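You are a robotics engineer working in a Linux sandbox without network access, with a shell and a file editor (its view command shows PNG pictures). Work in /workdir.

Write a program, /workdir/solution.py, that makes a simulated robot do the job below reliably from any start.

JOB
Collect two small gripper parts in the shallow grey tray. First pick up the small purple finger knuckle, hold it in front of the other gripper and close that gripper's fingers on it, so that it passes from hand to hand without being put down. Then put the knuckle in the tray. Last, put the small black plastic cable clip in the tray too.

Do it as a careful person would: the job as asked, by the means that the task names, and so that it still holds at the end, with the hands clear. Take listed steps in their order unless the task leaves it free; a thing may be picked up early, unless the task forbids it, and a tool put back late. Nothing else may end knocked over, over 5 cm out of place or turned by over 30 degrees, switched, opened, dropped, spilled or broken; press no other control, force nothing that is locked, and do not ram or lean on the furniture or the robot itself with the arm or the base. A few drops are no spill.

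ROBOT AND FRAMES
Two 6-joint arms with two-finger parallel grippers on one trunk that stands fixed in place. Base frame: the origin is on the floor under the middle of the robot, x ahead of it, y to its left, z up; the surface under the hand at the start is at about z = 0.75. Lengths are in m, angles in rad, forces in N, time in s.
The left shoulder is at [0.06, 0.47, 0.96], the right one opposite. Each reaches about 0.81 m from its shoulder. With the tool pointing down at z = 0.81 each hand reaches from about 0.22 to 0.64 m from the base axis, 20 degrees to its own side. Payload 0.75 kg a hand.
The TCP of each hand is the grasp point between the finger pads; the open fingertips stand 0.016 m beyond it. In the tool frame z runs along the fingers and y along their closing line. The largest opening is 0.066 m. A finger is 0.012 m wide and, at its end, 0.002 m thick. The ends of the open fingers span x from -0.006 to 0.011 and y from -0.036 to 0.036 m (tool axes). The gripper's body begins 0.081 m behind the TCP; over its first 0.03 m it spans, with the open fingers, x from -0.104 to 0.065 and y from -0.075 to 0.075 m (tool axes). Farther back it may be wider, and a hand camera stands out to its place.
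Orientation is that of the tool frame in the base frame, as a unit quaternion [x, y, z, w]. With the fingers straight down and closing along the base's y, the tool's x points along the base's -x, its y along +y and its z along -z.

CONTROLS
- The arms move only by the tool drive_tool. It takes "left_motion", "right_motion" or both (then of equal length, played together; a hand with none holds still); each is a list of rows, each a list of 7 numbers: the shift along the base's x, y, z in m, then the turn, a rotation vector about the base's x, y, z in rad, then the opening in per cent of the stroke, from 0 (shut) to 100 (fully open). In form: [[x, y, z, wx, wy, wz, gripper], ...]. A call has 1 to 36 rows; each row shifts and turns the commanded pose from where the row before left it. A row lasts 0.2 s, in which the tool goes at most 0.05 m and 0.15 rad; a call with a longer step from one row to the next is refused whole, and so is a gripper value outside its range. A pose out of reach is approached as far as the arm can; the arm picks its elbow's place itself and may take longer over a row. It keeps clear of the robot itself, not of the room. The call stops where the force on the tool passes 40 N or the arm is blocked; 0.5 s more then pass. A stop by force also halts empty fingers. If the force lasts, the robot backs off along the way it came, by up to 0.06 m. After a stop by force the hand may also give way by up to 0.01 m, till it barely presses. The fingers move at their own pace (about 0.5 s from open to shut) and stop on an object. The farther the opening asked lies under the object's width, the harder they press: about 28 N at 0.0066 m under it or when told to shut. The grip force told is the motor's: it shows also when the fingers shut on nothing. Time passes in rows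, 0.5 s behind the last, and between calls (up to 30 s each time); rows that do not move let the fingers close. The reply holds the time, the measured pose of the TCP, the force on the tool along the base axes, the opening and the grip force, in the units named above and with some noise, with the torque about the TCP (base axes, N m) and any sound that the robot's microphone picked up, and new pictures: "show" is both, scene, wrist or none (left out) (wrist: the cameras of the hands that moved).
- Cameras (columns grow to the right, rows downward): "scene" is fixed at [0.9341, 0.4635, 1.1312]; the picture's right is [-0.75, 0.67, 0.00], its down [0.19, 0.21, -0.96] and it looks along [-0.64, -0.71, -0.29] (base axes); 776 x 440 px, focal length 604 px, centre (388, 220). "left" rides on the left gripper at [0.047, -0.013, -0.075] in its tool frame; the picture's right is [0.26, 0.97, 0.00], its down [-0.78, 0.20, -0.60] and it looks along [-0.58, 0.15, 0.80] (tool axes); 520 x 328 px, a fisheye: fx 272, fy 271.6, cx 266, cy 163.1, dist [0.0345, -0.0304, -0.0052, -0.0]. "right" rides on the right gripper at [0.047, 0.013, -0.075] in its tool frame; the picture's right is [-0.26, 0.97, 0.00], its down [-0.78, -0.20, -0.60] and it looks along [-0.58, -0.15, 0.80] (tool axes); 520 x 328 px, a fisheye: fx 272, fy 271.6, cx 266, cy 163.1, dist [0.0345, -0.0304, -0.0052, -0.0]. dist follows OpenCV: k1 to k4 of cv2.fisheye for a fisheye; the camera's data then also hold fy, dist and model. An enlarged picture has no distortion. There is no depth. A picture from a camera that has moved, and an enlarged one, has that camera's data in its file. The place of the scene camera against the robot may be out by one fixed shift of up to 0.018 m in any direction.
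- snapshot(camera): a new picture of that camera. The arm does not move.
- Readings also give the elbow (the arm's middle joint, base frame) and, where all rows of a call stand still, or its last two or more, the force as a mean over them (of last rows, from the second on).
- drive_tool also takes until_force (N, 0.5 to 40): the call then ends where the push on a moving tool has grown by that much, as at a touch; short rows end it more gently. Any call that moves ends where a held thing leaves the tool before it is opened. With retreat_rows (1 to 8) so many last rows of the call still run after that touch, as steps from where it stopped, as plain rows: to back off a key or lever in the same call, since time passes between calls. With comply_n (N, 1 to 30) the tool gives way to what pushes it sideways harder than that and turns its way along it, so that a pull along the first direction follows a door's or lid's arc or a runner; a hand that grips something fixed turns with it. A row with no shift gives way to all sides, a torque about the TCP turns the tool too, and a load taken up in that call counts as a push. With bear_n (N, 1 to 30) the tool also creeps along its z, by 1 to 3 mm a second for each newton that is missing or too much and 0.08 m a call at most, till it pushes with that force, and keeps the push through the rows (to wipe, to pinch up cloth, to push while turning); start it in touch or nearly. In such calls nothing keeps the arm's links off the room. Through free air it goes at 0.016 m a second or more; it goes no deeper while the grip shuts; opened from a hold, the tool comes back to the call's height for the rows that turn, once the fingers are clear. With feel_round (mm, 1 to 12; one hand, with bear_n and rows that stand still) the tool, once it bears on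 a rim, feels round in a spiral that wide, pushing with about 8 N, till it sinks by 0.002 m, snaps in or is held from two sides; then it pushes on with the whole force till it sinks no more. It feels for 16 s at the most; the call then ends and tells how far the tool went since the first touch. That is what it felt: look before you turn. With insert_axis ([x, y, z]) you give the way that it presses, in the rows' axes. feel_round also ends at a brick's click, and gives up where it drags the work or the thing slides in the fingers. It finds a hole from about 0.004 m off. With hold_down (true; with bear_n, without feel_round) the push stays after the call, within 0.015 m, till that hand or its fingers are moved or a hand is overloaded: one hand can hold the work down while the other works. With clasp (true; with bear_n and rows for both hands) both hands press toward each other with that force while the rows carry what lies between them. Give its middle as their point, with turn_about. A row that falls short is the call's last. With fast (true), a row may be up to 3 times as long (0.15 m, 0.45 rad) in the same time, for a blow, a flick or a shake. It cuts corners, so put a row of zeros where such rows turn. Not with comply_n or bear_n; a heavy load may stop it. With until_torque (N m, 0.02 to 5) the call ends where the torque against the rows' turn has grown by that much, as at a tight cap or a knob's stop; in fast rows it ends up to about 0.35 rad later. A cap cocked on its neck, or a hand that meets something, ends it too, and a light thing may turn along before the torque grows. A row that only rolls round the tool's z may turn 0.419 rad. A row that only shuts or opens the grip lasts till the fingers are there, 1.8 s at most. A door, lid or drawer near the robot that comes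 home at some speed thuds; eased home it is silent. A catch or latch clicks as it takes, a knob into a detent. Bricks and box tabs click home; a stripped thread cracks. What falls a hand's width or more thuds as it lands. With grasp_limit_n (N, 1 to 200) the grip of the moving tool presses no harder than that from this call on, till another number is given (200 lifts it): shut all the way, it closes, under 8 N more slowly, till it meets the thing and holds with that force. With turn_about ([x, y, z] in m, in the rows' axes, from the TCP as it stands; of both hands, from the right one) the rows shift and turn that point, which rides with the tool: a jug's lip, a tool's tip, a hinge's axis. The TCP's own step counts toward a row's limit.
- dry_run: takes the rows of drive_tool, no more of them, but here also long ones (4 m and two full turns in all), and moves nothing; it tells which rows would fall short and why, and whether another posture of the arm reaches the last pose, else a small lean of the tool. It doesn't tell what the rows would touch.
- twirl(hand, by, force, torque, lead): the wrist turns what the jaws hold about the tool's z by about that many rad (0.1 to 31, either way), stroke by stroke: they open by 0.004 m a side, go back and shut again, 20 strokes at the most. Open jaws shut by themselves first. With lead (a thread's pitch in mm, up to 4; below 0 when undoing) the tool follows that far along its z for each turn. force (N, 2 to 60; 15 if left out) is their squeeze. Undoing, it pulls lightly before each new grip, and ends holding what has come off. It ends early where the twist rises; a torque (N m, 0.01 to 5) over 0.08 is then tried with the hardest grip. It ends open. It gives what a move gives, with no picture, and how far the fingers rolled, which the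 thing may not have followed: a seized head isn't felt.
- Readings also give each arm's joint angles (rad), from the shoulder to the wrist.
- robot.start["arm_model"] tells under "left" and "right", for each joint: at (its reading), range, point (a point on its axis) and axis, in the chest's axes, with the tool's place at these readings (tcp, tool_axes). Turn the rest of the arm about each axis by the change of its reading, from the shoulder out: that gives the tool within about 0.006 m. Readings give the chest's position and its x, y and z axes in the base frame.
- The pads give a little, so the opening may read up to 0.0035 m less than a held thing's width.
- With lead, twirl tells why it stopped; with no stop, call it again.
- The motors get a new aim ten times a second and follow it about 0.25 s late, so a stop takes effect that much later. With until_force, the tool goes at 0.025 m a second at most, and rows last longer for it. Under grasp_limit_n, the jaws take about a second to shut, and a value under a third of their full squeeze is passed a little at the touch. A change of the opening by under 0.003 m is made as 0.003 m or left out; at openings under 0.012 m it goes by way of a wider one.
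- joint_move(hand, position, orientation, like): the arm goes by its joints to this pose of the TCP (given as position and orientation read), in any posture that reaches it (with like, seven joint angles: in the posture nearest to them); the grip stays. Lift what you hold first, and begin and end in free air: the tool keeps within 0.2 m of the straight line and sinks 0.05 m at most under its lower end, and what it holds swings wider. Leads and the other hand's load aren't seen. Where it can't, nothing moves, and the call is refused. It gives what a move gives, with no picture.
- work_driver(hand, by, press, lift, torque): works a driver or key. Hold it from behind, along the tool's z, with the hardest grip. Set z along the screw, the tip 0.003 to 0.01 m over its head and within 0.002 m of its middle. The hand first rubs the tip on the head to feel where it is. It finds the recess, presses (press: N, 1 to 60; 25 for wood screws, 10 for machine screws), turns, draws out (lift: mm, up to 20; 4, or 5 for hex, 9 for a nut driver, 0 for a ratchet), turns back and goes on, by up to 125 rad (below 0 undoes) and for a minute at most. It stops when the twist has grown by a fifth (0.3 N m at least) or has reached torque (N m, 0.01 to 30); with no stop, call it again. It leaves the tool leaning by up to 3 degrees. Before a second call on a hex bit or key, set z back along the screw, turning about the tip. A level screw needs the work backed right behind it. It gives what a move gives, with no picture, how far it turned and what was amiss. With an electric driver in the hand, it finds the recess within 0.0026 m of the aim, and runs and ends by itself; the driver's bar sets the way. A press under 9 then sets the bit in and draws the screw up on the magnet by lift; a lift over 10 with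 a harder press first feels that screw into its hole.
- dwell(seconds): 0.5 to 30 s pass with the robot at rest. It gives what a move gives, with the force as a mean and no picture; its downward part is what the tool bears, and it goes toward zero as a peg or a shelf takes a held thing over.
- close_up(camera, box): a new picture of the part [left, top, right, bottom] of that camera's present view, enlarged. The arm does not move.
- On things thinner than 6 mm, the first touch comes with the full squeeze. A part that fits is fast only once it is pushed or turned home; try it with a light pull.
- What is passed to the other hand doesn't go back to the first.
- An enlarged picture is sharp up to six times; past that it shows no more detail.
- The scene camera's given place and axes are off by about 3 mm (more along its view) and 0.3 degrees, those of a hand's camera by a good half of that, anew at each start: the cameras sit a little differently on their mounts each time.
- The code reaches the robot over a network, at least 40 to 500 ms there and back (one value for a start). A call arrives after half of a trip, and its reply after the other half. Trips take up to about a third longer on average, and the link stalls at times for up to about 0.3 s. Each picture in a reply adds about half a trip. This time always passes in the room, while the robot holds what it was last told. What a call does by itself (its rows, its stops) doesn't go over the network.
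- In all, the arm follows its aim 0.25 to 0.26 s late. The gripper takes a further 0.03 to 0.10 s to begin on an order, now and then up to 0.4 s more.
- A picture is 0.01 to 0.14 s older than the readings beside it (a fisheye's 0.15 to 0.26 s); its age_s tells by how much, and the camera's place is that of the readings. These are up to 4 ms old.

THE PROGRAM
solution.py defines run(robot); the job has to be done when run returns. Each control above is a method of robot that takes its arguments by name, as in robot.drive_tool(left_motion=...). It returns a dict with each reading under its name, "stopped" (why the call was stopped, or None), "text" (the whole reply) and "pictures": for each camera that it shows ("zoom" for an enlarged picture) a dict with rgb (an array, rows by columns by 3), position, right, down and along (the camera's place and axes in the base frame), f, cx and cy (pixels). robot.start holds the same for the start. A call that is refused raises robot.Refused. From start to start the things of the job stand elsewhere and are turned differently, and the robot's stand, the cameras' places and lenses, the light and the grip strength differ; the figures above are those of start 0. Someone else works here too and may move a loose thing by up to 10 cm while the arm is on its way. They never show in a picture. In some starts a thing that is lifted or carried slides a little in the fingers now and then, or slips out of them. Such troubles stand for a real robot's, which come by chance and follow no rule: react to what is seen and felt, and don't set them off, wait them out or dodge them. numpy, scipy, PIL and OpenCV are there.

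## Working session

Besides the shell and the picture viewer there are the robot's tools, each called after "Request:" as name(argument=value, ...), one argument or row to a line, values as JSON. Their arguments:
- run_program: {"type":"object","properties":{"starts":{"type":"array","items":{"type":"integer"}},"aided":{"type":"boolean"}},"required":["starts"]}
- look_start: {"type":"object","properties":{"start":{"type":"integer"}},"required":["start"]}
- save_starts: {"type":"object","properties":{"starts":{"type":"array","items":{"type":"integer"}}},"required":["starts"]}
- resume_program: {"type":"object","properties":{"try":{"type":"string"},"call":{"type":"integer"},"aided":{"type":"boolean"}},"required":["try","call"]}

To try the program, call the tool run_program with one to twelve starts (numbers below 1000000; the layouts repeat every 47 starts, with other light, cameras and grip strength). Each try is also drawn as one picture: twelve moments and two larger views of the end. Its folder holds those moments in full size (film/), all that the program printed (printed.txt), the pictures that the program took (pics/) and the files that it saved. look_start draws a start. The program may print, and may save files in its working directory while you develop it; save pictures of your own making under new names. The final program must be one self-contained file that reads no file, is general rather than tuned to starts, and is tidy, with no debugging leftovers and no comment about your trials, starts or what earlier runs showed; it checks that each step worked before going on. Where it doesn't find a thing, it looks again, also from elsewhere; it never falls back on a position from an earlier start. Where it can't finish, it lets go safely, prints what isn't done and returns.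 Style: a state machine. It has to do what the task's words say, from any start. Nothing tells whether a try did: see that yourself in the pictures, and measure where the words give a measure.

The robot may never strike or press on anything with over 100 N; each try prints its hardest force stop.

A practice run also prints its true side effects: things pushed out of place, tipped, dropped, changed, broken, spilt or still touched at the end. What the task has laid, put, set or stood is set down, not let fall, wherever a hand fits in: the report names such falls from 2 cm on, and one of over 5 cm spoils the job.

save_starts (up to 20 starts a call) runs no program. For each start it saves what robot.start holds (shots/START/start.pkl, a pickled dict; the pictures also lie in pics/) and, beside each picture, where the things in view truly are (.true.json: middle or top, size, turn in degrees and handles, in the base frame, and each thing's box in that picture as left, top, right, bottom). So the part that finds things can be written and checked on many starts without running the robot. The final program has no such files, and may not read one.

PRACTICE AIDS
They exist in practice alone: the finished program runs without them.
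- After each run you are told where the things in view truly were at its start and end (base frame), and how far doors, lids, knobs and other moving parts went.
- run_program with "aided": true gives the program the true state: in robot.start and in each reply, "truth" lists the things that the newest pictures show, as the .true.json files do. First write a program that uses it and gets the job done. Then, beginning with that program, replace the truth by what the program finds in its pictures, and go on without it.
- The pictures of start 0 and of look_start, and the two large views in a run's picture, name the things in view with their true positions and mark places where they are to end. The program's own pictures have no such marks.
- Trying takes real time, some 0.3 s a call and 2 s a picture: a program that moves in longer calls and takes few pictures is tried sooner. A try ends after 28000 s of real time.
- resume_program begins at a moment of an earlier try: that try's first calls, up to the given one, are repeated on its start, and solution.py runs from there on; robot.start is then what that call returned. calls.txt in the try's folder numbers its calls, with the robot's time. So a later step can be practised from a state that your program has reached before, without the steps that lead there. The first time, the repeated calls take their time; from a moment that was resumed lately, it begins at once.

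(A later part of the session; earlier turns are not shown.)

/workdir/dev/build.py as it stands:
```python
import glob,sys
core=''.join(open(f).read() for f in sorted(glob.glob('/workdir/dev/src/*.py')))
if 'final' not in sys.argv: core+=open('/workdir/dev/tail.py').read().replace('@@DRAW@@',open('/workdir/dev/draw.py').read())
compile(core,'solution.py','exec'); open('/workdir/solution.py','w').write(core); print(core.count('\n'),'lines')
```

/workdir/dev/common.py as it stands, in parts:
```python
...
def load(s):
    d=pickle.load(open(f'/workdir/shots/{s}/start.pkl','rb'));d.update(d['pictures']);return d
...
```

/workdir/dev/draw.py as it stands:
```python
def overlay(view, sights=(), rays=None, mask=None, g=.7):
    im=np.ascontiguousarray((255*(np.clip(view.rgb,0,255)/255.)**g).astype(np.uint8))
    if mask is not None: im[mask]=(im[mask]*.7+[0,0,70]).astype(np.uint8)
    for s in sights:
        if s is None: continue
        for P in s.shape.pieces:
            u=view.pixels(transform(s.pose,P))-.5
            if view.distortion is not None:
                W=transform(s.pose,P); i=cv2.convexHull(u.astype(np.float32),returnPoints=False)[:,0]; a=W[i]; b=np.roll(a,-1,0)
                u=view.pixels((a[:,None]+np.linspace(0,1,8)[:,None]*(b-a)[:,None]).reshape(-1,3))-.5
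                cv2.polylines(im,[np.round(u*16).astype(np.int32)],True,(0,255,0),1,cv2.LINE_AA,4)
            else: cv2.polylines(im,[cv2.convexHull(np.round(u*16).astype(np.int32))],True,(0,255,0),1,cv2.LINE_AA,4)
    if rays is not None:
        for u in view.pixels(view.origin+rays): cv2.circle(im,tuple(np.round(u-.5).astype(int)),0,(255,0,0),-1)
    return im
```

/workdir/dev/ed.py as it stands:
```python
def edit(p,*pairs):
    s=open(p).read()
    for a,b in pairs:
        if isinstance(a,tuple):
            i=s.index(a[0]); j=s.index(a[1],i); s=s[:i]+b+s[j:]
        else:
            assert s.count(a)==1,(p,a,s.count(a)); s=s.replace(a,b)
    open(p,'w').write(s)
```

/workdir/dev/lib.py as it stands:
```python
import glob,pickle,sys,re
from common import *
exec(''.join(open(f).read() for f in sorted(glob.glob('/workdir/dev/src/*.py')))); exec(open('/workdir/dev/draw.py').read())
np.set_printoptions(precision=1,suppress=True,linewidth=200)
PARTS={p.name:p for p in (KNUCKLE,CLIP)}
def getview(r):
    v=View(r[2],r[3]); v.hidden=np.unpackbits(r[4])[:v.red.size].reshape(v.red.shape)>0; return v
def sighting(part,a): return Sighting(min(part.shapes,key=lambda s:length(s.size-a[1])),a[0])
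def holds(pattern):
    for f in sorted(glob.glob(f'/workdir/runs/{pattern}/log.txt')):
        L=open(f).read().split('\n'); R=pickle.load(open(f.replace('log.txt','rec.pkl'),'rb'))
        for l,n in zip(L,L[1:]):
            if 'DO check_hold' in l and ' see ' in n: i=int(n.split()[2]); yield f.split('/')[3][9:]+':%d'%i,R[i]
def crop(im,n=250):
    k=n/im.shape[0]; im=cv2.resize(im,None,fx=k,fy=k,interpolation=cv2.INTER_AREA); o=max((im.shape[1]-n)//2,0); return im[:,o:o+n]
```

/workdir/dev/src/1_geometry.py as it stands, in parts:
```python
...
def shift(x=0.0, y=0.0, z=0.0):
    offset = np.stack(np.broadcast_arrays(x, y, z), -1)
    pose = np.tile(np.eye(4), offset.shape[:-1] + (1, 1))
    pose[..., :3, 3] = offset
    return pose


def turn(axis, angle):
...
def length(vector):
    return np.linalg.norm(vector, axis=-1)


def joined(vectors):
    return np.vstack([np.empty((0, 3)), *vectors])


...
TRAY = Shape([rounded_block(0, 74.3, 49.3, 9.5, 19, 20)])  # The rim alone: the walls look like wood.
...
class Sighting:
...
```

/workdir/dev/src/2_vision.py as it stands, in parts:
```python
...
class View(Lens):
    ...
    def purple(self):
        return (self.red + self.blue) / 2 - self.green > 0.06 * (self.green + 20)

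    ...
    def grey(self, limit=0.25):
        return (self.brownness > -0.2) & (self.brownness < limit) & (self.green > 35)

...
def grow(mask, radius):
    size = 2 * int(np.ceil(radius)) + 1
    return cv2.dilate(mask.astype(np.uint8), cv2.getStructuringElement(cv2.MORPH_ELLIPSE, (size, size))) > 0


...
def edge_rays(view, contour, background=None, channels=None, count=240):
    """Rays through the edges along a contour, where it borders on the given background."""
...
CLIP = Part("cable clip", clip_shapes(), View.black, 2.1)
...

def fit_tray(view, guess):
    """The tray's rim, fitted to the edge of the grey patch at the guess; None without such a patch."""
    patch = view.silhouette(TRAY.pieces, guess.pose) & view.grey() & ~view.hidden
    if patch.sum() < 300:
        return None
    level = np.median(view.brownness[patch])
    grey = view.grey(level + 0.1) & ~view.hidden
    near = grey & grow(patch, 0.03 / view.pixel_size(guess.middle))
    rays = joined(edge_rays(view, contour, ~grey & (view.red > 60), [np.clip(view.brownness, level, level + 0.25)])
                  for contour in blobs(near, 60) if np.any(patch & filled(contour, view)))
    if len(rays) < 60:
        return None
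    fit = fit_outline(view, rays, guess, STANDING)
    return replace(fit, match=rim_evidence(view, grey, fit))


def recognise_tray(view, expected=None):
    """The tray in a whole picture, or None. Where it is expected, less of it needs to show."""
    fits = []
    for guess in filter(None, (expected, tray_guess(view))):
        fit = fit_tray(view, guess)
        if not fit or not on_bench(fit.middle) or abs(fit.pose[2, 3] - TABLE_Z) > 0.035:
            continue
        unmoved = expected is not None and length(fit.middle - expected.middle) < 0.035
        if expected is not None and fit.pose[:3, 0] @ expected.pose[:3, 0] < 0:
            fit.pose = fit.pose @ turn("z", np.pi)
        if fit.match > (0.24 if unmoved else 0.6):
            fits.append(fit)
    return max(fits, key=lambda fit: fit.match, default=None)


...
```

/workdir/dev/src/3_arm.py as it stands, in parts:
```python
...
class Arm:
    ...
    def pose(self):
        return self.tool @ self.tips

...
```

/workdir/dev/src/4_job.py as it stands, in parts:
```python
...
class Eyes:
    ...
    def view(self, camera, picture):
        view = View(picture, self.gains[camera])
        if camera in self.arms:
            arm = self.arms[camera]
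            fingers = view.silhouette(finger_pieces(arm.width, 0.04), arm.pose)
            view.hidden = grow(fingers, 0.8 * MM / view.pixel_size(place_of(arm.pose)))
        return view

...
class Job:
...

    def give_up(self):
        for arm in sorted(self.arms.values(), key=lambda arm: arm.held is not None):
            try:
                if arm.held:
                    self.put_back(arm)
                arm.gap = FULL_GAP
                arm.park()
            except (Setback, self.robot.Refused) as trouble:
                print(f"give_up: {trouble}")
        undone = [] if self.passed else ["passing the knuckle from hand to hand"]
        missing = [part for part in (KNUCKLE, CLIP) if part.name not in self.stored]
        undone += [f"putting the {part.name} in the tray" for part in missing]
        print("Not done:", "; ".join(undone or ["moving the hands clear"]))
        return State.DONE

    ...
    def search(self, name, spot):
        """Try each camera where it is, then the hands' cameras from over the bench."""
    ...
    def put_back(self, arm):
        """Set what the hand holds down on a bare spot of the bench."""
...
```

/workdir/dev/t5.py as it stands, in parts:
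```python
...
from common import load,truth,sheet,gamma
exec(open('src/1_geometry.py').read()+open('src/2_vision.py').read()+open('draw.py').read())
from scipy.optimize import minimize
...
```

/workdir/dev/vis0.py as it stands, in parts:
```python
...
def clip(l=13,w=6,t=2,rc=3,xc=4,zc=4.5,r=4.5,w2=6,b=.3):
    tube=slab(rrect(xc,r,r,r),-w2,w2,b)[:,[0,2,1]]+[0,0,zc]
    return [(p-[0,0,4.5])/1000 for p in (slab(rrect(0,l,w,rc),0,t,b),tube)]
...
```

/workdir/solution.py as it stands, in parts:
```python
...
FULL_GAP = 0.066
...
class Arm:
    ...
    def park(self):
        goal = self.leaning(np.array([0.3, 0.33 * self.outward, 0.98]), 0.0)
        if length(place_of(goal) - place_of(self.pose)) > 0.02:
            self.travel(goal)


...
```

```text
start 155: the program ran to its end; ended at 155 s after 93 calls; force stops 0; side effects: none; picture: runs/016_start155/film.png
truly, at the start (base frame, m): small purple finger knuckle middle [0.504, 0.126, 0.756], turned -75.0 degrees; parts tray middle [0.62, -0.049, 0.76], turned -52.0 degrees; black cable clip middle [0.338, -0.115, 0.755], turned 34.0 degrees; large stepper motor shaft middle [0.346, -0.233, 0.809], turned to 0.0 degrees (shut 0.0, open 360.0); large stepper motor middle [0.345, -0.229, 0.775], turned 110.0 degrees; brown prototype board middle [0.4, -0.162, 0.752], turned 59.0 degrees; yellow motor strap middle [0.398, -0.238, 0.752], turned 63.0 degrees; boom signal wire middle [0.585, -0.433, 0.98]; boom servo wire middle [0.597, -0.438, 0.966]; boom video cable middle [0.631, -0.444, 0.98]; camera head middle [0.693, -0.364, 1.034], turned to 0.0 degrees (shut 0.0, open 40.0); boom turntable middle [0.607, -0.449, 0.852], turned to -0.0 degrees (shut 0.0, open 20.0); lens focus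 ring middle [0.722, -0.327, 1.041], turned to 0.0 degrees (shut 0.0, open 120.0); camera head lead middle [0.676, -0.412, 1.01]; press lever middle [0.666, 0.43, 1.031], turned to -0.0 degrees (shut 0.0, open 125.0); boom forearm middle [0.567, -0.508, 1.056], turned to 0.0 degrees (shut 0.0, open 25.0)
truly, at the end (base frame, m): small purple finger knuckle middle [0.598, -0.023, 0.76], turned -126.0 degrees; parts tray middle [0.62, -0.049, 0.76], turned -52.0 degrees; black cable clip middle [0.621, -0.077, 0.759], turned 39.0 degrees; large stepper motor shaft middle [0.346, -0.233, 0.809], turned to 0.0 degrees (shut 0.0, open 360.0); large stepper motor middle [0.345, -0.229, 0.775], turned 110.0 degrees; yellow motor strap middle [0.398, -0.238, 0.752], turned 63.0 degrees; boom signal wire middle [0.585, -0.433, 0.98]; brown prototype board middle [0.4, -0.162, 0.752], turned 59.0 degrees; boom servo wire middle [0.597, -0.438, 0.966]; boom forearm middle [0.567, -0.508, 1.056], turned to 0.0 degrees (shut 0.0, open 25.0); boom upper link middle [0.562, -0.539, 0.987], turned to -0.0 degrees (shut 0.0, open 20.0); boom video cable middle [0.631, -0.444, 0.98]; boom turntable middle [0.607, -0.449, 0.852], turned to -0.0 degrees (shut 0.0, open 20.0); press lever middle [0.666, 0.43, 1.031], turned to -0.0 degrees (shut 0.0, open 125.0); camera head middle [0.693, -0.364, 1.034], turned to 0.0 degrees (shut 0.0, open 40.0); lens focus ring middle [0.722, -0.327, 1.041], turned to 0.0 degrees (shut 0.0, open 120.0)
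truly, parts that move: large stepper motor shaft turns from 0 (shut) to 360 (open) degrees: 0 at the start, 0 to 0 on the way, 0 at the end; camera head turns from 0 (shut) to 40 (open) degrees: 0 at the start, 0 to 0 on the way, 0 at the end; boom turntable turns from 0 (shut) to 20 (open) degrees: -0 at the start, -0 to -0 on the way, -0 at the end; lens focus ring turns from 0 (shut) to 120 (open) degrees: 0 at the start, 0 to 0 on the way, 0 at the end; press lever turns from 0 (shut) to 125 (open) degrees: -0 at the start, -0 to -0 on the way, -0 at the end; boom forearm turns from 0 (shut) to 25 (open) degrees: 0 at the start, 0 to 0 on the way, 0 at the end; boom upper link turns from 0 (shut) to 20 (open) degrees: -0 at the start, -0 to -0 on the way, -0 at the end; press ram slides from 0 (shut) to 34 (open) mm: 0 at the start, 0 to 0 on the way, 0 at the end
Done: the knuckle has passed from hand to hand, and it and the clip lie in the tray.

start 187: the program ran to its end; ended at 165 s after 101 calls; force stops 0; side effects: none; picture: runs/016_start187/film.png
truly, at the start (base frame, m): small purple finger knuckle middle [0.409, 0.189, 0.756], turned 116.0 degrees; parts tray middle [0.547, 0.001, 0.76], turned 156.0 degrees; black cable clip middle [0.26, -0.038, 0.755], turned -144.0 degrees; large stepper motor shaft middle [0.296, -0.183, 0.809], turned to 0.0 degrees (shut 0.0, open 360.0); large stepper motor middle [0.295, -0.179, 0.775], turned 110.0 degrees; brown prototype board middle [0.35, -0.112, 0.752], turned 59.0 degrees; yellow motor strap middle [0.348, -0.188, 0.752], turned 63.0 degrees; boom signal wire middle [0.535, -0.383, 0.98]; boom servo wire middle [0.547, -0.388, 0.966]; camera head middle [0.643, -0.314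, 1.034], turned to 0.0 degrees (shut 0.0, open 40.0); lens focus ring middle [0.672, -0.277, 1.041], turned to 0.0 degrees (shut 0.0, open 120.0)
truly, at the end (base frame, m): small purple finger knuckle middle [0.586, -0.006, 0.76], turned 41.0 degrees; parts tray middle [0.548, 0.001, 0.76], turned 156.0 degrees; black cable clip middle [0.524, 0.005, 0.759], turned -140.0 degrees; large stepper motor shaft middle [0.296, -0.183, 0.809], turned to 0.0 degrees (shut 0.0, open 360.0); boom signal wire middle [0.535, -0.383, 0.98]; boom servo wire middle [0.547, -0.388, 0.966]; boom forearm middle [0.517, -0.458, 1.056], turned to 0.0 degrees (shut 0.0, open 25.0); large stepper motor middle [0.295, -0.179, 0.775], turned 110.0 degrees; boom upper link middle [0.512, -0.489, 0.987], turned to -0.0 degrees (shut 0.0, open 20.0); yellow motor strap middle [0.348, -0.188, 0.752], turned 63.0 degrees; boom video cable middle [0.581, -0.394, 0.98]; boom turntable middle [0.557, -0.399, 0.852], turned to -0.0 degrees (shut 0.0, open 20.0); brown prototype board middle [0.35, -0.112, 0.752], turned 59.0 degrees; camera head lead middle [0.626, -0.362, 1.01]; camera head middle [0.643, -0.314, 1.034], turned to 0.0 degrees (shut 0.0, open 40.0); press lever middle [0.616, 0.48, 1.031], turned to -0.0 degrees (shut 0.0, open 125.0)
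truly, parts that move: large stepper motor shaft turns from 0 (shut) to 360 (open) degrees: 0 at the start, 0 to 0 on the way, 0 at the end; camera head turns from 0 (shut) to 40 (open) degrees: 0 at the start, 0 to 0 on the way, 0 at the end; lens focus ring turns from 0 (shut) to 120 (open) degrees: 0 at the start, 0 to 0 on the way, 0 at the end; boom forearm turns from 0 (shut) to 25 (open) degrees: 0 at the start, 0 to 0 on the way, 0 at the end; boom upper link turns from 0 (shut) to 20 (open) degrees: -0 at the start, -0 to -0 on the way, -0 at the end; boom turntable turns from 0 (shut) to 20 (open) degrees: -0 at the start, -0 to -0 on the way, -0 at the end; press ram slides from 0 (shut) to 34 (open) mm: 0 at the start, 0 to 0 on the way, 0 at the end; press lever turns from 0 (shut) to 125 (open) degrees: -0 at the start, -0 to -0 on the way, -0 at the end
Done: the knuckle has passed from hand to hand, and it and the clip lie in the tray.
```

```bash
cd /workdir/runs; sed -n '/STATE place_clip/,$p' 016_start152/log.txt | cut -c1-150 | head -40; echo; sed -n '/STATE pick_clip/,/STATE place_clip/p' 016_start184/log.txt | cut -c1-150 | head -30; for s in 154 163; do grep -B6 -A8 '!! pick_clip' 016_start$s/log.txt | grep -E "see|!!" | cut -c1-120; done
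```

```text
112.2 STATE place_clip
119.2   right move [ 578.7 -157.2  884.3] tilt 20 err [ 0.8 -0.2  2.3] 0.3deg n 1 F [17.1 10.2  3. ]
119.2   right travel [ 578.7 -157.2  884.3] tilt 20 err [ 0.8 -0.2  2.3] 0.3deg n 1 F [17.1 10.2  3. ]
119.2  DO check_hold right cable clip
119.2   see 22 follow cable clip m0.71 [ 581.4 -156.9  890.2] tilt 27 yaw -150 sh12 (0.1s)
119.2    held [-3.  -0.6 -2.8] x [99.3  1.2 11.6] 0.002598115108408957
119.2   see 23 recognise_tray  m0.63 [ 661.1 -107.3  760.3] tilt 2 yaw 23 sh99 (0.1s)
124.3   right move [ 625.7 -130.5  796. ] tilt 25 err [ 1.2 -2.3  0.8] 0.4deg n 2 F [-16.1 -11.3  -3.3]
124.3   see 24 recognise_tray  NONE (0.1s)
124.3   see 25 recognise_tray  m1.00 [656.  -91.5 760.5] tilt 1 yaw 27 sh99 (0.1s)
124.3 !! place_clip the tray is not where it was seen
124.3 STATE recover
124.3 STATE place_clip
128.9   right move [ 560.1 -152.6  908.9] tilt 20 err [0.4 0.5 2.2] 0.3deg n 1 F [5.8 3.7 0.5]
128.9   right travel [ 560.1 -152.6  908.9] tilt 20 err [0.4 0.5 2.2] 0.3deg n 1 F [5.8 3.7 0.5]
128.9  DO check_hold right cable clip
128.9   see 26 follow cable clip m0.86 [ 563.5 -151.3  913.8] tilt 24 yaw -149 sh12 (0.0s)
128.9    held [-3.7 -0.9 -1.5] x [99.8  1.5  6.7] 0.0020851844598375087
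128.9   see 27 recognise_tray  m0.66 [ 661.4 -110.4  760.4] tilt 1 yaw 23 sh99 (0.1s)
134.2   right move [ 629.3 -123.3  816.5] tilt 30 err [ 0.3 -0.3 -0.5] 0.3deg n 2 F [-16.3  -9.9  -2.2]
134.2   see 28 recognise_tray  NONE (0.1s)
134.2   see 29 recognise_tray  m1.00 [656.6 -91.5 761.1] tilt 1 yaw 27 sh99 (0.1s)
134.2 !! place_clip the tray is not where it was seen
134.2 STATE recover
134.2 STATE place_clip
136.8   right travel [ 588.2 -135.   852.9] tilt 25 err [2.5 0.2 2.2] 0.6deg n 1 F [9.2 5.5 0.1]
136.8  DO check_hold right cable clip
136.8   see 30 follow cable clip m0.76 [ 593.3 -134.   857.9] tilt 30 yaw -149 sh12 (0.1s)
136.8    held [-3.5 -0.7 -1.4] x [99.6  1.5  8.2] 0.00045736502342943623
136.8   see 31 recognise_tray  m0.52 [ 658.  -101.8  761.1] tilt 1 yaw 23 sh99 (0.1s)
139.3   right move [ 626.2 -115.2  837.9] tilt 30 err [-0.6 -0.6 -3.3] 0.6deg n 1 F [-3.8 -4.1 -3.6]
139.3   see 32 recognise_tray  m0.43 [653.  -98.3 762.1] tilt 1 yaw 23 sh99 (0.1s)
141.2   right move [ 621.3 -111.7  839. ] tilt 30 err [ 0.6  0.1 -0.3] 0.2deg n 1 F [11.8  6.3 -0.3]
141.2   see 33 recognise_tray  m0.43 [655.1 -97.4 762.4] tilt 2 yaw 23 sh99 (0.1s)
148.0   right move [ 623.5 -110.9  759.3] tilt 30 err [1.2 0.8 1.9] 0.3deg n 3 F [-8.  -4.7 -0.8]
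149.4   right grip 26 -> 25.8
151.8   right move [ 624.4 -109.2  800.9] tilt 30 err [ 0.7  0.2 -2.4] 0.4deg n 1 F [12.3  8.9 -1. ]
153.2   right grip 66 -> 66.0
153.2  DO lies_in_tray cable clip
155.3   right travel [ 592.3 -137.2  859.7] tilt 20 err [2.4 1.5 4. ] 0.6deg n 1 F [16.6  9.2  2.4]

 81.2 STATE pick_clip
 81.2   see 16 recognise cable clip m0.89 [477.2  34.5 750.4] tilt 1 yaw 101 sh12 (0.1s)
 86.1   right travel [474.  -13.3 810.7] tilt 30 err [-4.2 -2.8 -0.6] 1.8deg n 1 F [-4.8 -3.5 -2.2]
 86.1   see 17 recognise cable clip m0.87 [475.8  31.6 751.6] tilt 2 yaw 102 sh12 (0.2s)
 86.1  DO take right cable clip   
 88.5   right move [473.2  21.8 777.6] tilt 31 err [ 0.2 -0.7 -1.2] 0.3deg n 1 F [-1.9 -1.2 -1.4]
 88.5   see 18 follow cable clip m0.90 [475.9  30.8 753.5] tilt 3 yaw 102 sh12 (0.0s)
 90.8   right move [474.9  36.2 753.5] tilt 29 err [ 0.  -1.  -0.3] 0.1deg n 1 F [1.1 1.1 0.1]
 90.8   see 19 follow cable clip m0.86 [475.6  31.1 753.4] tilt 3 yaw 102 sh12 (0.1s)
 92.3   right grip 15 -> 15.0
 93.5   right grip 0 -> 0.0
 93.5 !! take the fingers closed to 0.0 mm, which is not the cable clip's width
 93.5 !! pick_clip the fingers closed to 0.0 mm, which is not the cable clip's width
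 93.5 STATE recover
 94.9   right grip 28 -> 28.2
 97.0   right move [471.9  11.8 798.8] tilt 29 err [-0.3  2.5 -1.5] 0.3deg n 1 F [13.4 13.  -0.7]
 98.4   right grip 66 -> 65.9
 98.4 STATE pick_clip
 98.4   see 20 recognise cable clip m0.90 [484.2  37.7 750.4] tilt 1 yaw 94 sh12 (0.2s)
101.0   right travel [475.   -9.3 810.7] tilt 30 err [0.5 0.5 4.9] 0.5deg n 1 F [5.1 4.3 0.8]
101.0   see 21 recognise cable clip m0.90 [484.   36.1 751.7] tilt 2 yaw 96 sh12 (0.2s)
101.0  DO take right cable clip   
106.7   right move [480.2  26.4 777.6] tilt 31 err [-1.7 -1.8 -2.2] 0.6deg n 3 F [-1.  -1.  -2.3]
106.7   see 22 follow cable clip m0.94 [483.5  35.6 753. ] tilt 2 yaw 95 sh12 (0.1s)
109.1   right move [483.2  41.1 753.1] tilt 31 err [ 0.4 -1.1 -0.2] 0.3deg n 1 F [-12.  -12.4  -0.3]
109.1   see 23 follow cable clip m0.93 [483.9  36.1 753.3] tilt 2 yaw 95 sh12 (0.1s)
110.6   right grip 15 -> 15.0
111.9   right grip 0 -> 11.5
111.9    held [ 4.2 -0.7 -1.6] x [-85.7  17.2  48.5] None
114.3   right move [483.9  40.5 794. ] tilt 31 err [ 1.2  2.2 -1.4] 0.3deg n 1 F [10.4 10.1 -3.4]
108.9   see 17 recognise cable clip m0.90 [ 316.4 -182.3  752.5] tilt 0 yaw 38 sh12 (0.2s)
113.9   see 18 follow cable clip NONE (0.0s)
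113.9 !! take the cable clip is no longer where it was
113.9 !! pick_clip the cable clip is no longer where it was
119.9   see 19 recognise cable clip m0.90 [ 364.9 -152.5  748.5] tilt 1 yaw 44 sh12 (0.2s)
123.5   see 20 recognise cable clip m0.90 [ 356.1 -143.6  752.7] tilt 0 yaw 46 sh12 (0.2s)
 97.9   see 17 recognise cable clip m0.90 [ 464.3 -162.7  754.2] tilt 1 yaw -84 sh12 (0.2s)
100.3   see 18 follow cable clip NONE (0.0s)
100.3 !! take the cable clip is no longer where it was
100.3 !! pick_clip the cable clip is no longer where it was
105.5   see 19 recognise cable clip m0.88 [ 474.6 -226.7  747.6] tilt 2 yaw -82 sh12 (0.1s)
108.4   see 20 recognise cable clip m0.90 [ 474.5 -244.5  754.8] tilt 1 yaw -81 sh12 (0.2s)
```

```bash
cd /workdir/dev && cat > t21.py <<'E'
from lib import *
ims=[]
for run,ii in (('016_start152',(23,24,28,32)),):
    R=pickle.load(open(f'/workdir/runs/{run}/rec.pkl','rb'))
    for i in ii:
        v=getview(R[i]); e=Sighting(TRAY,R[i][5][0][0]); f=fit_tray(v,e)
        print(i,f and (round(f.match,2),f.middle*1000,e.middle*1000))
        ims.append(overlay(v,[f or e],mask=v.grey()&~v.hidden))
top=np.vstack([np.hstack(ims[:2]),np.hstack(ims[2:])])
R=pickle.load(open('/workdir/runs/016_start184/rec.pkl','rb')); row=[]
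for i in (18,19,22,23):
    v=getview(R[i]); row.append(crop(overlay(v,[Sighting(CLIP.shapes[0],R[i][6])]),top.shape[1]//4))
row=np.hstack(row)
cv2.imwrite('/workdir/view/a.jpg',np.vstack([top[:,:row.shape[1]],row])[...,::-1]); print(top.shape)
E
python t21.py; grep -n "" /workdir/runs/016_start184/calls.txt | sed -n 52,62p | cut -c1-200
```

```text
23 (np.float64(0.63), array([ 661.1, -107.3,  760.3]), array([ 659.1, -108.7,  769.5]))
24 (np.float64(0.23), array([658.5, -98.1, 762.3]), array([ 661.1, -107.3,  760.3]))
28 (np.float64(0.17), array([ 617.7, -112. ,  764.5]), array([ 661.4, -110.4,  760.4]))
32 (np.float64(0.43), array([653. , -98.3, 762.1]), array([ 658. , -101.8,  761.1]))
(656, 1040, 3)
52:52 86.1 s close_up
53:53 88.5 s drive_tool
54:54 88.6 s close_up
55:55 90.8 s drive_tool
56:56 90.9 s close_up
57:57 92.3 s drive_tool
58:58 93.5 s drive_tool
59:59 94.9 s drive_tool
60:60 97.0 s drive_tool
61:61 98.4 s drive_tool
62:62 98.4 s snapshot
```

View /workdir/view/a.jpg

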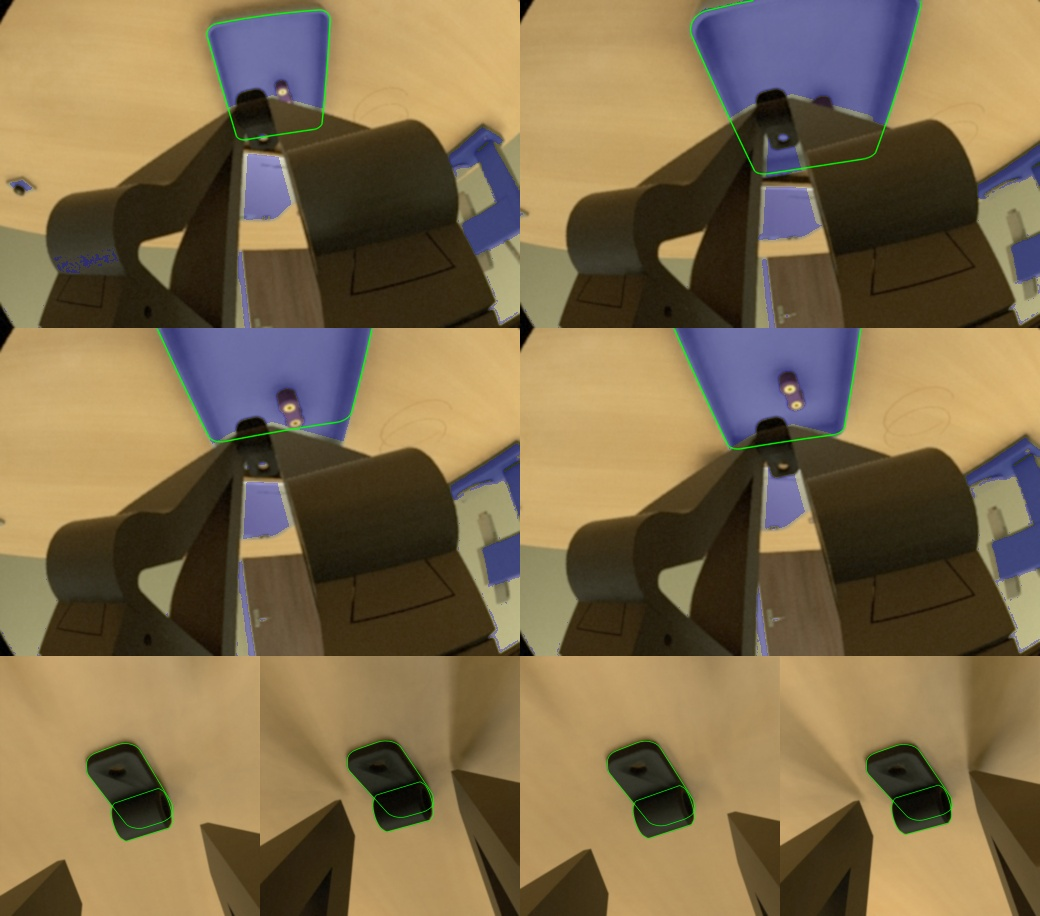

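```bash
cd /workdir/dev && cat > t22.py <<'E'
from lib import *
from multiprocessing import Pool
src=open('src/2_vision.py').read(); i=src.index('def fit_tray'); j=src.index('def recognise_tray')
exec(src[i:j].replace('def fit_tray','def fit_tray2').replace('~grey & (view.red > 60)','~grey & (view.red > 60) & ~grow(view.purple(), 6)'))
def one(f):
    out=[]
    R=pickle.load(open(f,'rb'))
    for i,r in enumerate(R):
        if r[0]!='recognise_tray' or not r[5] or r[5][0] is None: continue
        v=getview(r)
        if v.distortion is None: continue
        e=Sighting(TRAY,r[5][0][0]); a=fit_tray(v,e); b=fit_tray2(v,e)
        g=lambda s:(s.match,length((s.middle-e.middle)[:2])*1000) if s else (-1,-1)
        out.append((f.split('/')[3],i,*g(a),*g(b),length(a.middle-b.middle)*1000 if a and b else -1,v.origin[2]))
    return out
with Pool(4) as p: o=sum(p.map(one,sorted(glob.glob('/workdir/runs/01[0156]*/rec.pkl'))),[])
print(len(o))
np.set_printoptions(precision=2)
for x in o:
    if x[6]>1.5 or x[4]<0.33: print(x[:2],np.array(x[2:]))
print(np.percentile([x[4] for x in o],[1,5,10,25,50]))
E
nproc; OMP_NUM_THREADS=1 python t22.py
```

```text
2
367
('011_start95', 15) [0.18 5.76 0.45 5.62 2.47 0.94]
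('011_start96', 15) [0.29 1.7  0.29 1.7  0.   0.86]
('011_start99', 14) [0.31 2.93 0.31 2.93 0.   0.86]
('015_start170', 28) [ 0.32 16.56  0.32 16.56  0.    0.88]
('015_start170', 29) [0.3  0.35 0.3  0.35 0.   0.88]
('015_start175', 20) [0.32 5.6  0.32 5.6  0.   0.87]
('015_start177', 15) [0.32 4.12 0.32 4.12 0.   0.86]
('016_start152', 24) [0.23 9.64 0.23 9.64 0.   0.86]
('016_start152', 28) [ 0.17 43.68  0.41 16.29 43.47  0.88]
[0.32 0.36 0.41 0.54 0.7 ]
```

```bash
cd /workdir/dev && python - <<'E'
from ed import edit
edit('src/2_vision.py',
('''    rays = joined(edge_rays(view, contour, ~grey & (view.red > 60), [np.clip(view.brownness, level, level + 0.25)])
''','''    beyond = ~grey & (view.red > 60) & ~grow(view.purple(), 6)
    rays = joined(edge_rays(view, contour, beyond, [np.clip(view.brownness, level, level + 0.25)])
'''))
E
cat > t23.py <<'E'
from lib import *
from multiprocessing import Pool
def one(f):
    out=[]; rng=np.random.default_rng(len(f)+sum(map(ord,f)))
    R=pickle.load(open(f,'rb'))
    for i,r in enumerate(R):
        if r[0]!='recognise_tray' or r[6] is None: continue
        v=getview(r)
        if v.distortion is None: continue
        t=Sighting(TRAY,r[6])
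        for k in range(3):
            a=rng.uniform(0,2*np.pi); d=rng.uniform(.04,.1); e=Sighting(TRAY,shift(d*np.cos(a),d*np.sin(a))@t.pose@turn('z',rng.normal()*.1))
            s=fit_tray(v,e)
            if s and length(s.middle-e.middle)<.035 and length(s.middle-t.middle)>.012: out.append((f.split('/')[3],i,s.match,length(s.middle-t.middle)*1000,t.match))
            else: out.append(None)
    return out
with Pool(2) as p: o=sum(p.map(one,sorted(glob.glob('/workdir/runs/01[56]*/rec.pkl'))),[])
print(len(o)); o=[x for x in o if x]; print(len(o))
for x in sorted(o,key=lambda x:-x[2])[:14]: print(x[:2],np.round(x[2:4],2).tolist())
E
OMP_NUM_THREADS=1 python t23.py
```

```text
627
193
('016_start152', 15) [0.36, 26.93]
('016_start184', 14) [0.31, 26.49]
('015_start172', 23) [0.22, 46.48]
('015_start180', 26) [0.18, 67.19]
('015_start178', 13) [0.15, 55.08]
('015_start172', 15) [0.14, 43.61]
('015_start177', 14) [0.1, 30.68]
('016_start184', 13) [0.1, 48.93]
('015_start177', 15) [-0.04, 58.49]
('016_start150', 26) [-0.14, 36.34]
('015_start178', 23) [-0.15, 69.96]
('016_start187', 14) [-0.17, 60.79]
('016_start145', 14) [-0.23, 67.79]
('016_start154', 14) [-0.24, 100.77]
```

```bash
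cd /workdir/dev && python - <<'E'
from ed import edit
edit('src/4_job.py',
(('''    def give_up(self):''','''        undone = [] if self.passed'''),
'''    def give_up(self):
        """Set down what is held, draw the hands back and tell what is left."""
        for arm in sorted(self.arms.values(), key=lambda arm: arm.held is not None):
            for _ in range(3):
                try:
                    if arm.held:
                        self.put_back(arm)
                    arm.gap = FULL_GAP
                    arm.park()
                    break
                except (Setback, self.robot.Refused) as trouble:
                    print(f"give_up: {trouble}")
'''),
('''undone or ["moving the hands clear"]''','''undone or ["the last check, with the hands clear"]'''))
E
python build.py final && cd /workdir && python - <<'E'
import ast,re
s=open('solution.py').read(); t=ast.parse(s)
names=[n.name for n in ast.walk(t) if isinstance(n,(ast.FunctionDef,ast.ClassDef))]
for n in t.body:
    if isinstance(n,ast.Assign):
        names+=[x.id for tg in n.targets for x in ast.walk(tg) if isinstance(x,ast.Name)]
    if isinstance(n,(ast.Import,ast.ImportFrom)): names+=[a.asname or a.name for a in n.names]
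print('used once:',[n for n in names if len(re.findall(r'\b'+n+r'\b',s))<2])
print('longest line',max(map(len,s.split('\n'))), 'open(' in s, 'truth' in s, 'pickle' in s)
print([l.strip() for l in s.split('\n') if re.search(r'(?i)trial|start [0-9]|earlier|debug|todo|practice',l)])
E
cp -r dev/src dev/src_v3
```

```text
1261 lines
used once: ['__post_init__']
longest line 116 False False False
[]
```

Request:
run_program(
  starts=[185,186,144,159,171,141,142,151,1002,20417,333333,765432],
)

```text
start 185: the program ran to its end; ended at 137 s after 84 calls; force stops 0; side effects: none; picture: runs/017_start185/film.png
truly, at the start (base frame, m): small purple finger knuckle middle [0.467, 0.157, 0.756], turned 97.0 degrees; parts tray middle [0.532, -0.156, 0.76], turned -131.0 degrees; black cable clip middle [0.439, -0.022, 0.755], turned 54.0 degrees; large stepper motor shaft middle [0.296, -0.183, 0.809], turned to 0.0 degrees (shut 0.0, open 360.0); large stepper motor middle [0.295, -0.179, 0.775], turned 110.0 degrees; brown prototype board middle [0.35, -0.112, 0.752], turned 59.0 degrees; yellow motor strap middle [0.348, -0.188, 0.752], turned 63.0 degrees; boom signal wire middle [0.535, -0.383, 0.98]; boom servo wire middle [0.547, -0.388, 0.966]; camera head middle [0.643, -0.314, 1.034], turned to 0.0 degrees (shut 0.0, open 40.0); boom video cable middle [0.581, -0.394, 0.98]; lens focus ring middle [0.672, -0.277, 1.041], turned to 0.0 degrees (shut 0.0, open 120.0); boom forearm middle [0.517, -0.458, 1.056], turned to 0.0 degrees (shut 0.0, open 25.0); boom turntable middle [0.557, -0.399, 0.852], turned to -0.0 degrees (shut 0.0, open 20.0); boom upper link middle [0.512, -0.489, 0.987], turned to -0.0 degrees (shut 0.0, open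 20.0)
truly, at the end (base frame, m): small purple finger knuckle middle [0.559, -0.132, 0.76], turned -163.0 degrees; parts tray middle [0.533, -0.155, 0.76], turned -131.0 degrees; black cable clip middle [0.521, -0.166, 0.759], turned 38.0 degrees; large stepper motor shaft middle [0.296, -0.183, 0.809], turned to 0.0 degrees (shut 0.0, open 360.0); boom signal wire middle [0.535, -0.383, 0.98]; boom servo wire middle [0.547, -0.388, 0.966]; boom forearm middle [0.517, -0.458, 1.056], turned to 0.0 degrees (shut 0.0, open 25.0); boom upper link middle [0.512, -0.489, 0.987], turned to -0.0 degrees (shut 0.0, open 20.0); large stepper motor middle [0.295, -0.179, 0.775], turned 110.0 degrees; yellow motor strap middle [0.348, -0.188, 0.752], turned 63.0 degrees; boom video cable middle [0.581, -0.394, 0.98]; boom turntable middle [0.557, -0.399, 0.852], turned to -0.0 degrees (shut 0.0, open 20.0); brown prototype board middle [0.35, -0.112, 0.752], turned 59.0 degrees; camera head middle [0.643, -0.314, 1.034], turned to 0.0 degrees (shut 0.0, open 40.0); grey motor cable middle [0.569, -0.496, 0.816]; orange motor wire middle [0.579, -0.482, 0.805]
truly, parts that move: large stepper motor shaft turns from 0 (shut) to 360 (open) degrees: 0 at the start, 0 to 0 on the way, 0 at the end; camera head turns from 0 (shut) to 40 (open) degrees: 0 at the start, 0 to 0 on the way, 0 at the end; lens focus ring turns from 0 (shut) to 120 (open) degrees: 0 at the start, 0 to 0 on the way, 0 at the end; boom forearm turns from 0 (shut) to 25 (open) degrees: 0 at the start, 0 to 0 on the way, 0 at the end; boom turntable turns from 0 (shut) to 20 (open) degrees: -0 at the start, -0 to -0 on the way, -0 at the end; boom upper link turns from 0 (shut) to 20 (open) degrees: -0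 at the start, -0 to -0 on the way, -0 at the end; press ram slides from 0 (shut) to 34 (open) mm: 0 at the start, 0 to 0 on the way, 0 at the end; press lever turns from 0 (shut) to 125 (open) degrees: -0 at the start, -0 to -0 on the way, -0 at the end
Done: the knuckle has passed from hand to hand, and it and the clip lie in the tray.

start 186: the program ran to its end; ended at 148 s after 91 calls; force stops 0; side effects: none; picture: runs/017_start186/film.png
truly, at the start (base frame, m): small purple finger knuckle middle [0.508, 0.079, 0.756], turned -94.0 degrees; parts tray middle [0.546, -0.148, 0.76], turned 105.0 degrees; black cable clip middle [0.34, -0.072, 0.755], turned 13.0 degrees; large stepper motor shaft middle [0.296, -0.233, 0.809], turned to 0.0 degrees (shut 0.0, open 360.0); large stepper motor middle [0.295, -0.229, 0.775], turned 110.0 degrees; yellow motor strap middle [0.348, -0.237, 0.752], turned 63.0 degrees; brown prototype board middle [0.35, -0.161, 0.752], turned 59.0 degrees; boom signal wire middle [0.535, -0.433, 0.98]; boom servo wire middle [0.547, -0.438, 0.966]; camera head middle [0.643, -0.364, 1.034], turned to 0.0 degrees (shut 0.0, open 40.0); boom video cable middle [0.581, -0.444, 0.98]; lens focus ring middle [0.672, -0.327, 1.041], turned to 0.0 degrees (shut 0.0, open 120.0); boom forearm middle [0.517, -0.508, 1.056], turned to 0.0 degrees (shut 0.0, open 25.0); boom turntable middle [0.557, -0.449, 0.852], turned to -0.0 degrees (shut 0.0, open 20.0); boom upper link middle [0.512, -0.539, 0.987], turned to -0.0 degrees (shut 0.0, open 20.0); press lever middle [0.616, 0.43, 1.031], turned to -0.0 degrees (shut 0.0, open 125.0)
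truly, at the end (base frame, m): small purple finger knuckle middle [0.541, -0.107, 0.76], turned -134.0 degrees; parts tray middle [0.549, -0.146, 0.76], turned 105.0 degrees; black cable clip middle [0.545, -0.168, 0.759], turned 42.0 degrees; large stepper motor shaft middle [0.296, -0.233, 0.809], turned to 0.0 degrees (shut 0.0, open 360.0); large stepper motor middle [0.295, -0.229, 0.775], turned 110.0 degrees; boom signal wire middle [0.535, -0.433, 0.98]; boom servo wire middle [0.547, -0.438, 0.966]; yellow motor strap middle [0.348, -0.237, 0.752], turned 63.0 degrees; boom forearm middle [0.517, -0.508, 1.056], turned to 0.0 degrees (shut 0.0, open 25.0); boom upper link middle [0.512, -0.539, 0.987], turned to -0.0 degrees (shut 0.0, open 20.0); boom video cable middle [0.581, -0.444, 0.98]; brown prototype board middle [0.35, -0.161, 0.752], turned 59.0 degrees; boom turntable middle [0.557, -0.449, 0.852], turned to -0.0 degrees (shut 0.0, open 20.0); press lever middle [0.616, 0.43, 1.031], turned to -0.0 degrees (shut 0.0, open 125.0); camera head middle [0.643, -0.364, 1.034], turned to 0.0 degrees (shut 0.0, open 40.0); short grey cable middle [0.555, -0.51, 0.812]
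truly, parts that move: large stepper motor shaft turns from 0 (shut) to 360 (open) degrees: 0 at the start, 0 to 0 on the way, 0 at the end; camera head turns from 0 (shut) to 40 (open) degrees: 0 at the start, 0 to 0 on the way, 0 at the end; lens focus ring turns from 0 (shut) to 120 (open) degrees: 0 at the start, 0 to 0 on the way, 0 at the end; boom forearm turns from 0 (shut) to 25 (open) degrees: 0 at the start, 0 to 0 on the way, 0 at the end; boom turntable turns from 0 (shut) to 20 (open) degrees: -0 at the start, -0 to -0 on the way, -0 at the end; boom upper link turns from 0 (shut) to 20 (open) degrees: -0 at the start, -0 to -0 on the way, -0 at the end; press lever turns from 0 (shut) to 125 (open) degrees: -0 at the start, -0 to -0 on the way, -0 at the end; press ram slides from 0 (shut) to 34 (open) mm: 0 at the start, 0 to 0 on the way, 0 at the end
Done: the knuckle has passed from hand to hand, and it and the clip lie in the tray.

start 144: the program ran to its end; ended at 186 s after 102 calls; force stops 0; side effects: none; picture: runs/017_start144/film.png
truly, at the start (base frame, m): small purple finger knuckle middle [0.485, 0.119, 0.756], turned 22.0 degrees; parts tray middle [0.55, -0.028, 0.76], turned 102.0 degrees; black cable clip middle [0.3, -0.007, 0.755], turned 173.0 degrees; large stepper motor shaft middle [0.346, -0.183, 0.809], turned to 0.0 degrees (shut 0.0, open 360.0); large stepper motor middle [0.345, -0.179, 0.775], turned 110.0 degrees; brown prototype board middle [0.4, -0.112, 0.752], turned 59.0 degrees; yellow motor strap middle [0.398, -0.188, 0.752], turned 63.0 degrees; boom signal wire middle [0.585, -0.383, 0.98]; boom servo wire middle [0.597, -0.388, 0.966]; press lever middle [0.666, 0.48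, 1.031], turned to -0.0 degrees (shut 0.0, open 125.0); boom video cable middle [0.631, -0.394, 0.98]; camera head middle [0.693, -0.314, 1.034], turned to 0.0 degrees (shut 0.0, open 40.0); boom forearm middle [0.567, -0.458, 1.056], turned to 0.0 degrees (shut 0.0, open 25.0); lens focus ring middle [0.722, -0.277, 1.041], turned to 0.0 degrees (shut 0.0, open 120.0); camera head lead middle [0.676, -0.362, 1.01]; boom turntable middle [0.607, -0.399, 0.852], turned to -0.0 degrees (shut 0.0, open 20.0)
truly, at the end (base frame, m): small purple finger knuckle middle [0.55, 0.01, 0.76], turned -137.0 degrees; parts tray middle [0.554, -0.03, 0.76], turned 102.0 degrees; black cable clip middle [0.552, -0.056, 0.759], turned -163.0 degrees; large stepper motor shaft middle [0.346, -0.183, 0.809], turned to 0.0 degrees (shut 0.0, open 360.0); large stepper motor middle [0.345, -0.179, 0.775], turned 110.0 degrees; boom signal wire middle [0.585, -0.383, 0.98]; yellow motor strap middle [0.398, -0.188, 0.752], turned 63.0 degrees; boom forearm middle [0.567, -0.458, 1.056], turned to 0.0 degrees (shut 0.0, open 25.0); boom servo wire middle [0.597, -0.388, 0.966]; boom upper link middle [0.562, -0.489, 0.987], turned to -0.0 degrees (shut 0.0, open 20.0); boom video cable middle [0.631, -0.394, 0.98]; brown prototype board middle [0.4, -0.112, 0.752], turned 59.0 degrees; boom turntable middle [0.607, -0.399, 0.852], turned to -0.0 degrees (shut 0.0, open 20.0); camera head lead middle [0.676, -0.362, 1.01]; camera head middle [0.693, -0.314, 1.034], turned to 0.0 degrees (shut 0.0, open 40.0); press lever middle [0.666, 0.48, 1.031], turned to -0.0 degrees (shut 0.0, open 125.0)
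truly, parts that move: large stepper motor shaft turns from 0 (shut) to 360 (open) degrees: 0 at the start, 0 to 0 on the way, 0 at the end; press lever turns from 0 (shut) to 125 (open) degrees: -0 at the start, -0 to -0 on the way, -0 at the end; camera head turns from 0 (shut) to 40 (open) degrees: 0 at the start, 0 to 0 on the way, 0 at the end; boom forearm turns from 0 (shut) to 25 (open) degrees: 0 at the start, 0 to 0 on the way, 0 at the end; lens focus ring turns from 0 (shut) to 120 (open) degrees: 0 at the start, 0 to 0 on the way, 0 at the end; boom turntable turns from 0 (shut) to 20 (open) degrees: -0 at the start, -0 to -0 on the way, -0 at the end; boom upper link turns from 0 (shut) to 20 (open) degrees: -0 at the start, -0 to -0 on the way, -0 at the end
pick_clip: the cable clip is no longer where it was
Done: the knuckle has passed from hand to hand, and it and the clip lie in the tray.

start 159: the program ran to its end; ended at 132 s after 83 calls; force stops 0; side effects: none; picture: runs/017_start159/film.png
truly, at the start (base frame, m): small purple finger knuckle middle [0.331, 0.114, 0.756], turned 0.0 degrees; parts tray middle [0.505, -0.165, 0.76], turned -165.0 degrees; black cable clip middle [0.248, -0.001, 0.755], turned -43.0 degrees; large stepper motor shaft middle [0.296, -0.233, 0.809], turned to 0.0 degrees (shut 0.0, open 360.0); large stepper motor middle [0.295, -0.229, 0.775], turned 110.0 degrees; brown prototype board middle [0.35, -0.162, 0.752], turned 59.0 degrees; yellow motor strap middle [0.348, -0.238, 0.752], turned 63.0 degrees; boom signal wire middle [0.535, -0.433, 0.98]; boom servo wire middle [0.547, -0.438, 0.966]; camera head middle [0.643, -0.364, 1.034], turned to 0.0 degrees (shut 0.0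, open 40.0); boom video cable middle [0.581, -0.444, 0.98]; lens focus ring middle [0.672, -0.327, 1.041], turned to 0.0 degrees (shut 0.0, open 120.0); camera head lead middle [0.626, -0.412, 1.01]; boom turntable middle [0.557, -0.449, 0.852], turned to -0.0 degrees (shut 0.0, open 20.0); boom forearm middle [0.517, -0.508, 1.056], turned to 0.0 degrees (shut 0.0, open 25.0); boom upper link middle [0.512, -0.539, 0.987], turned to -0.0 degrees (shut 0.0, open 20.0)
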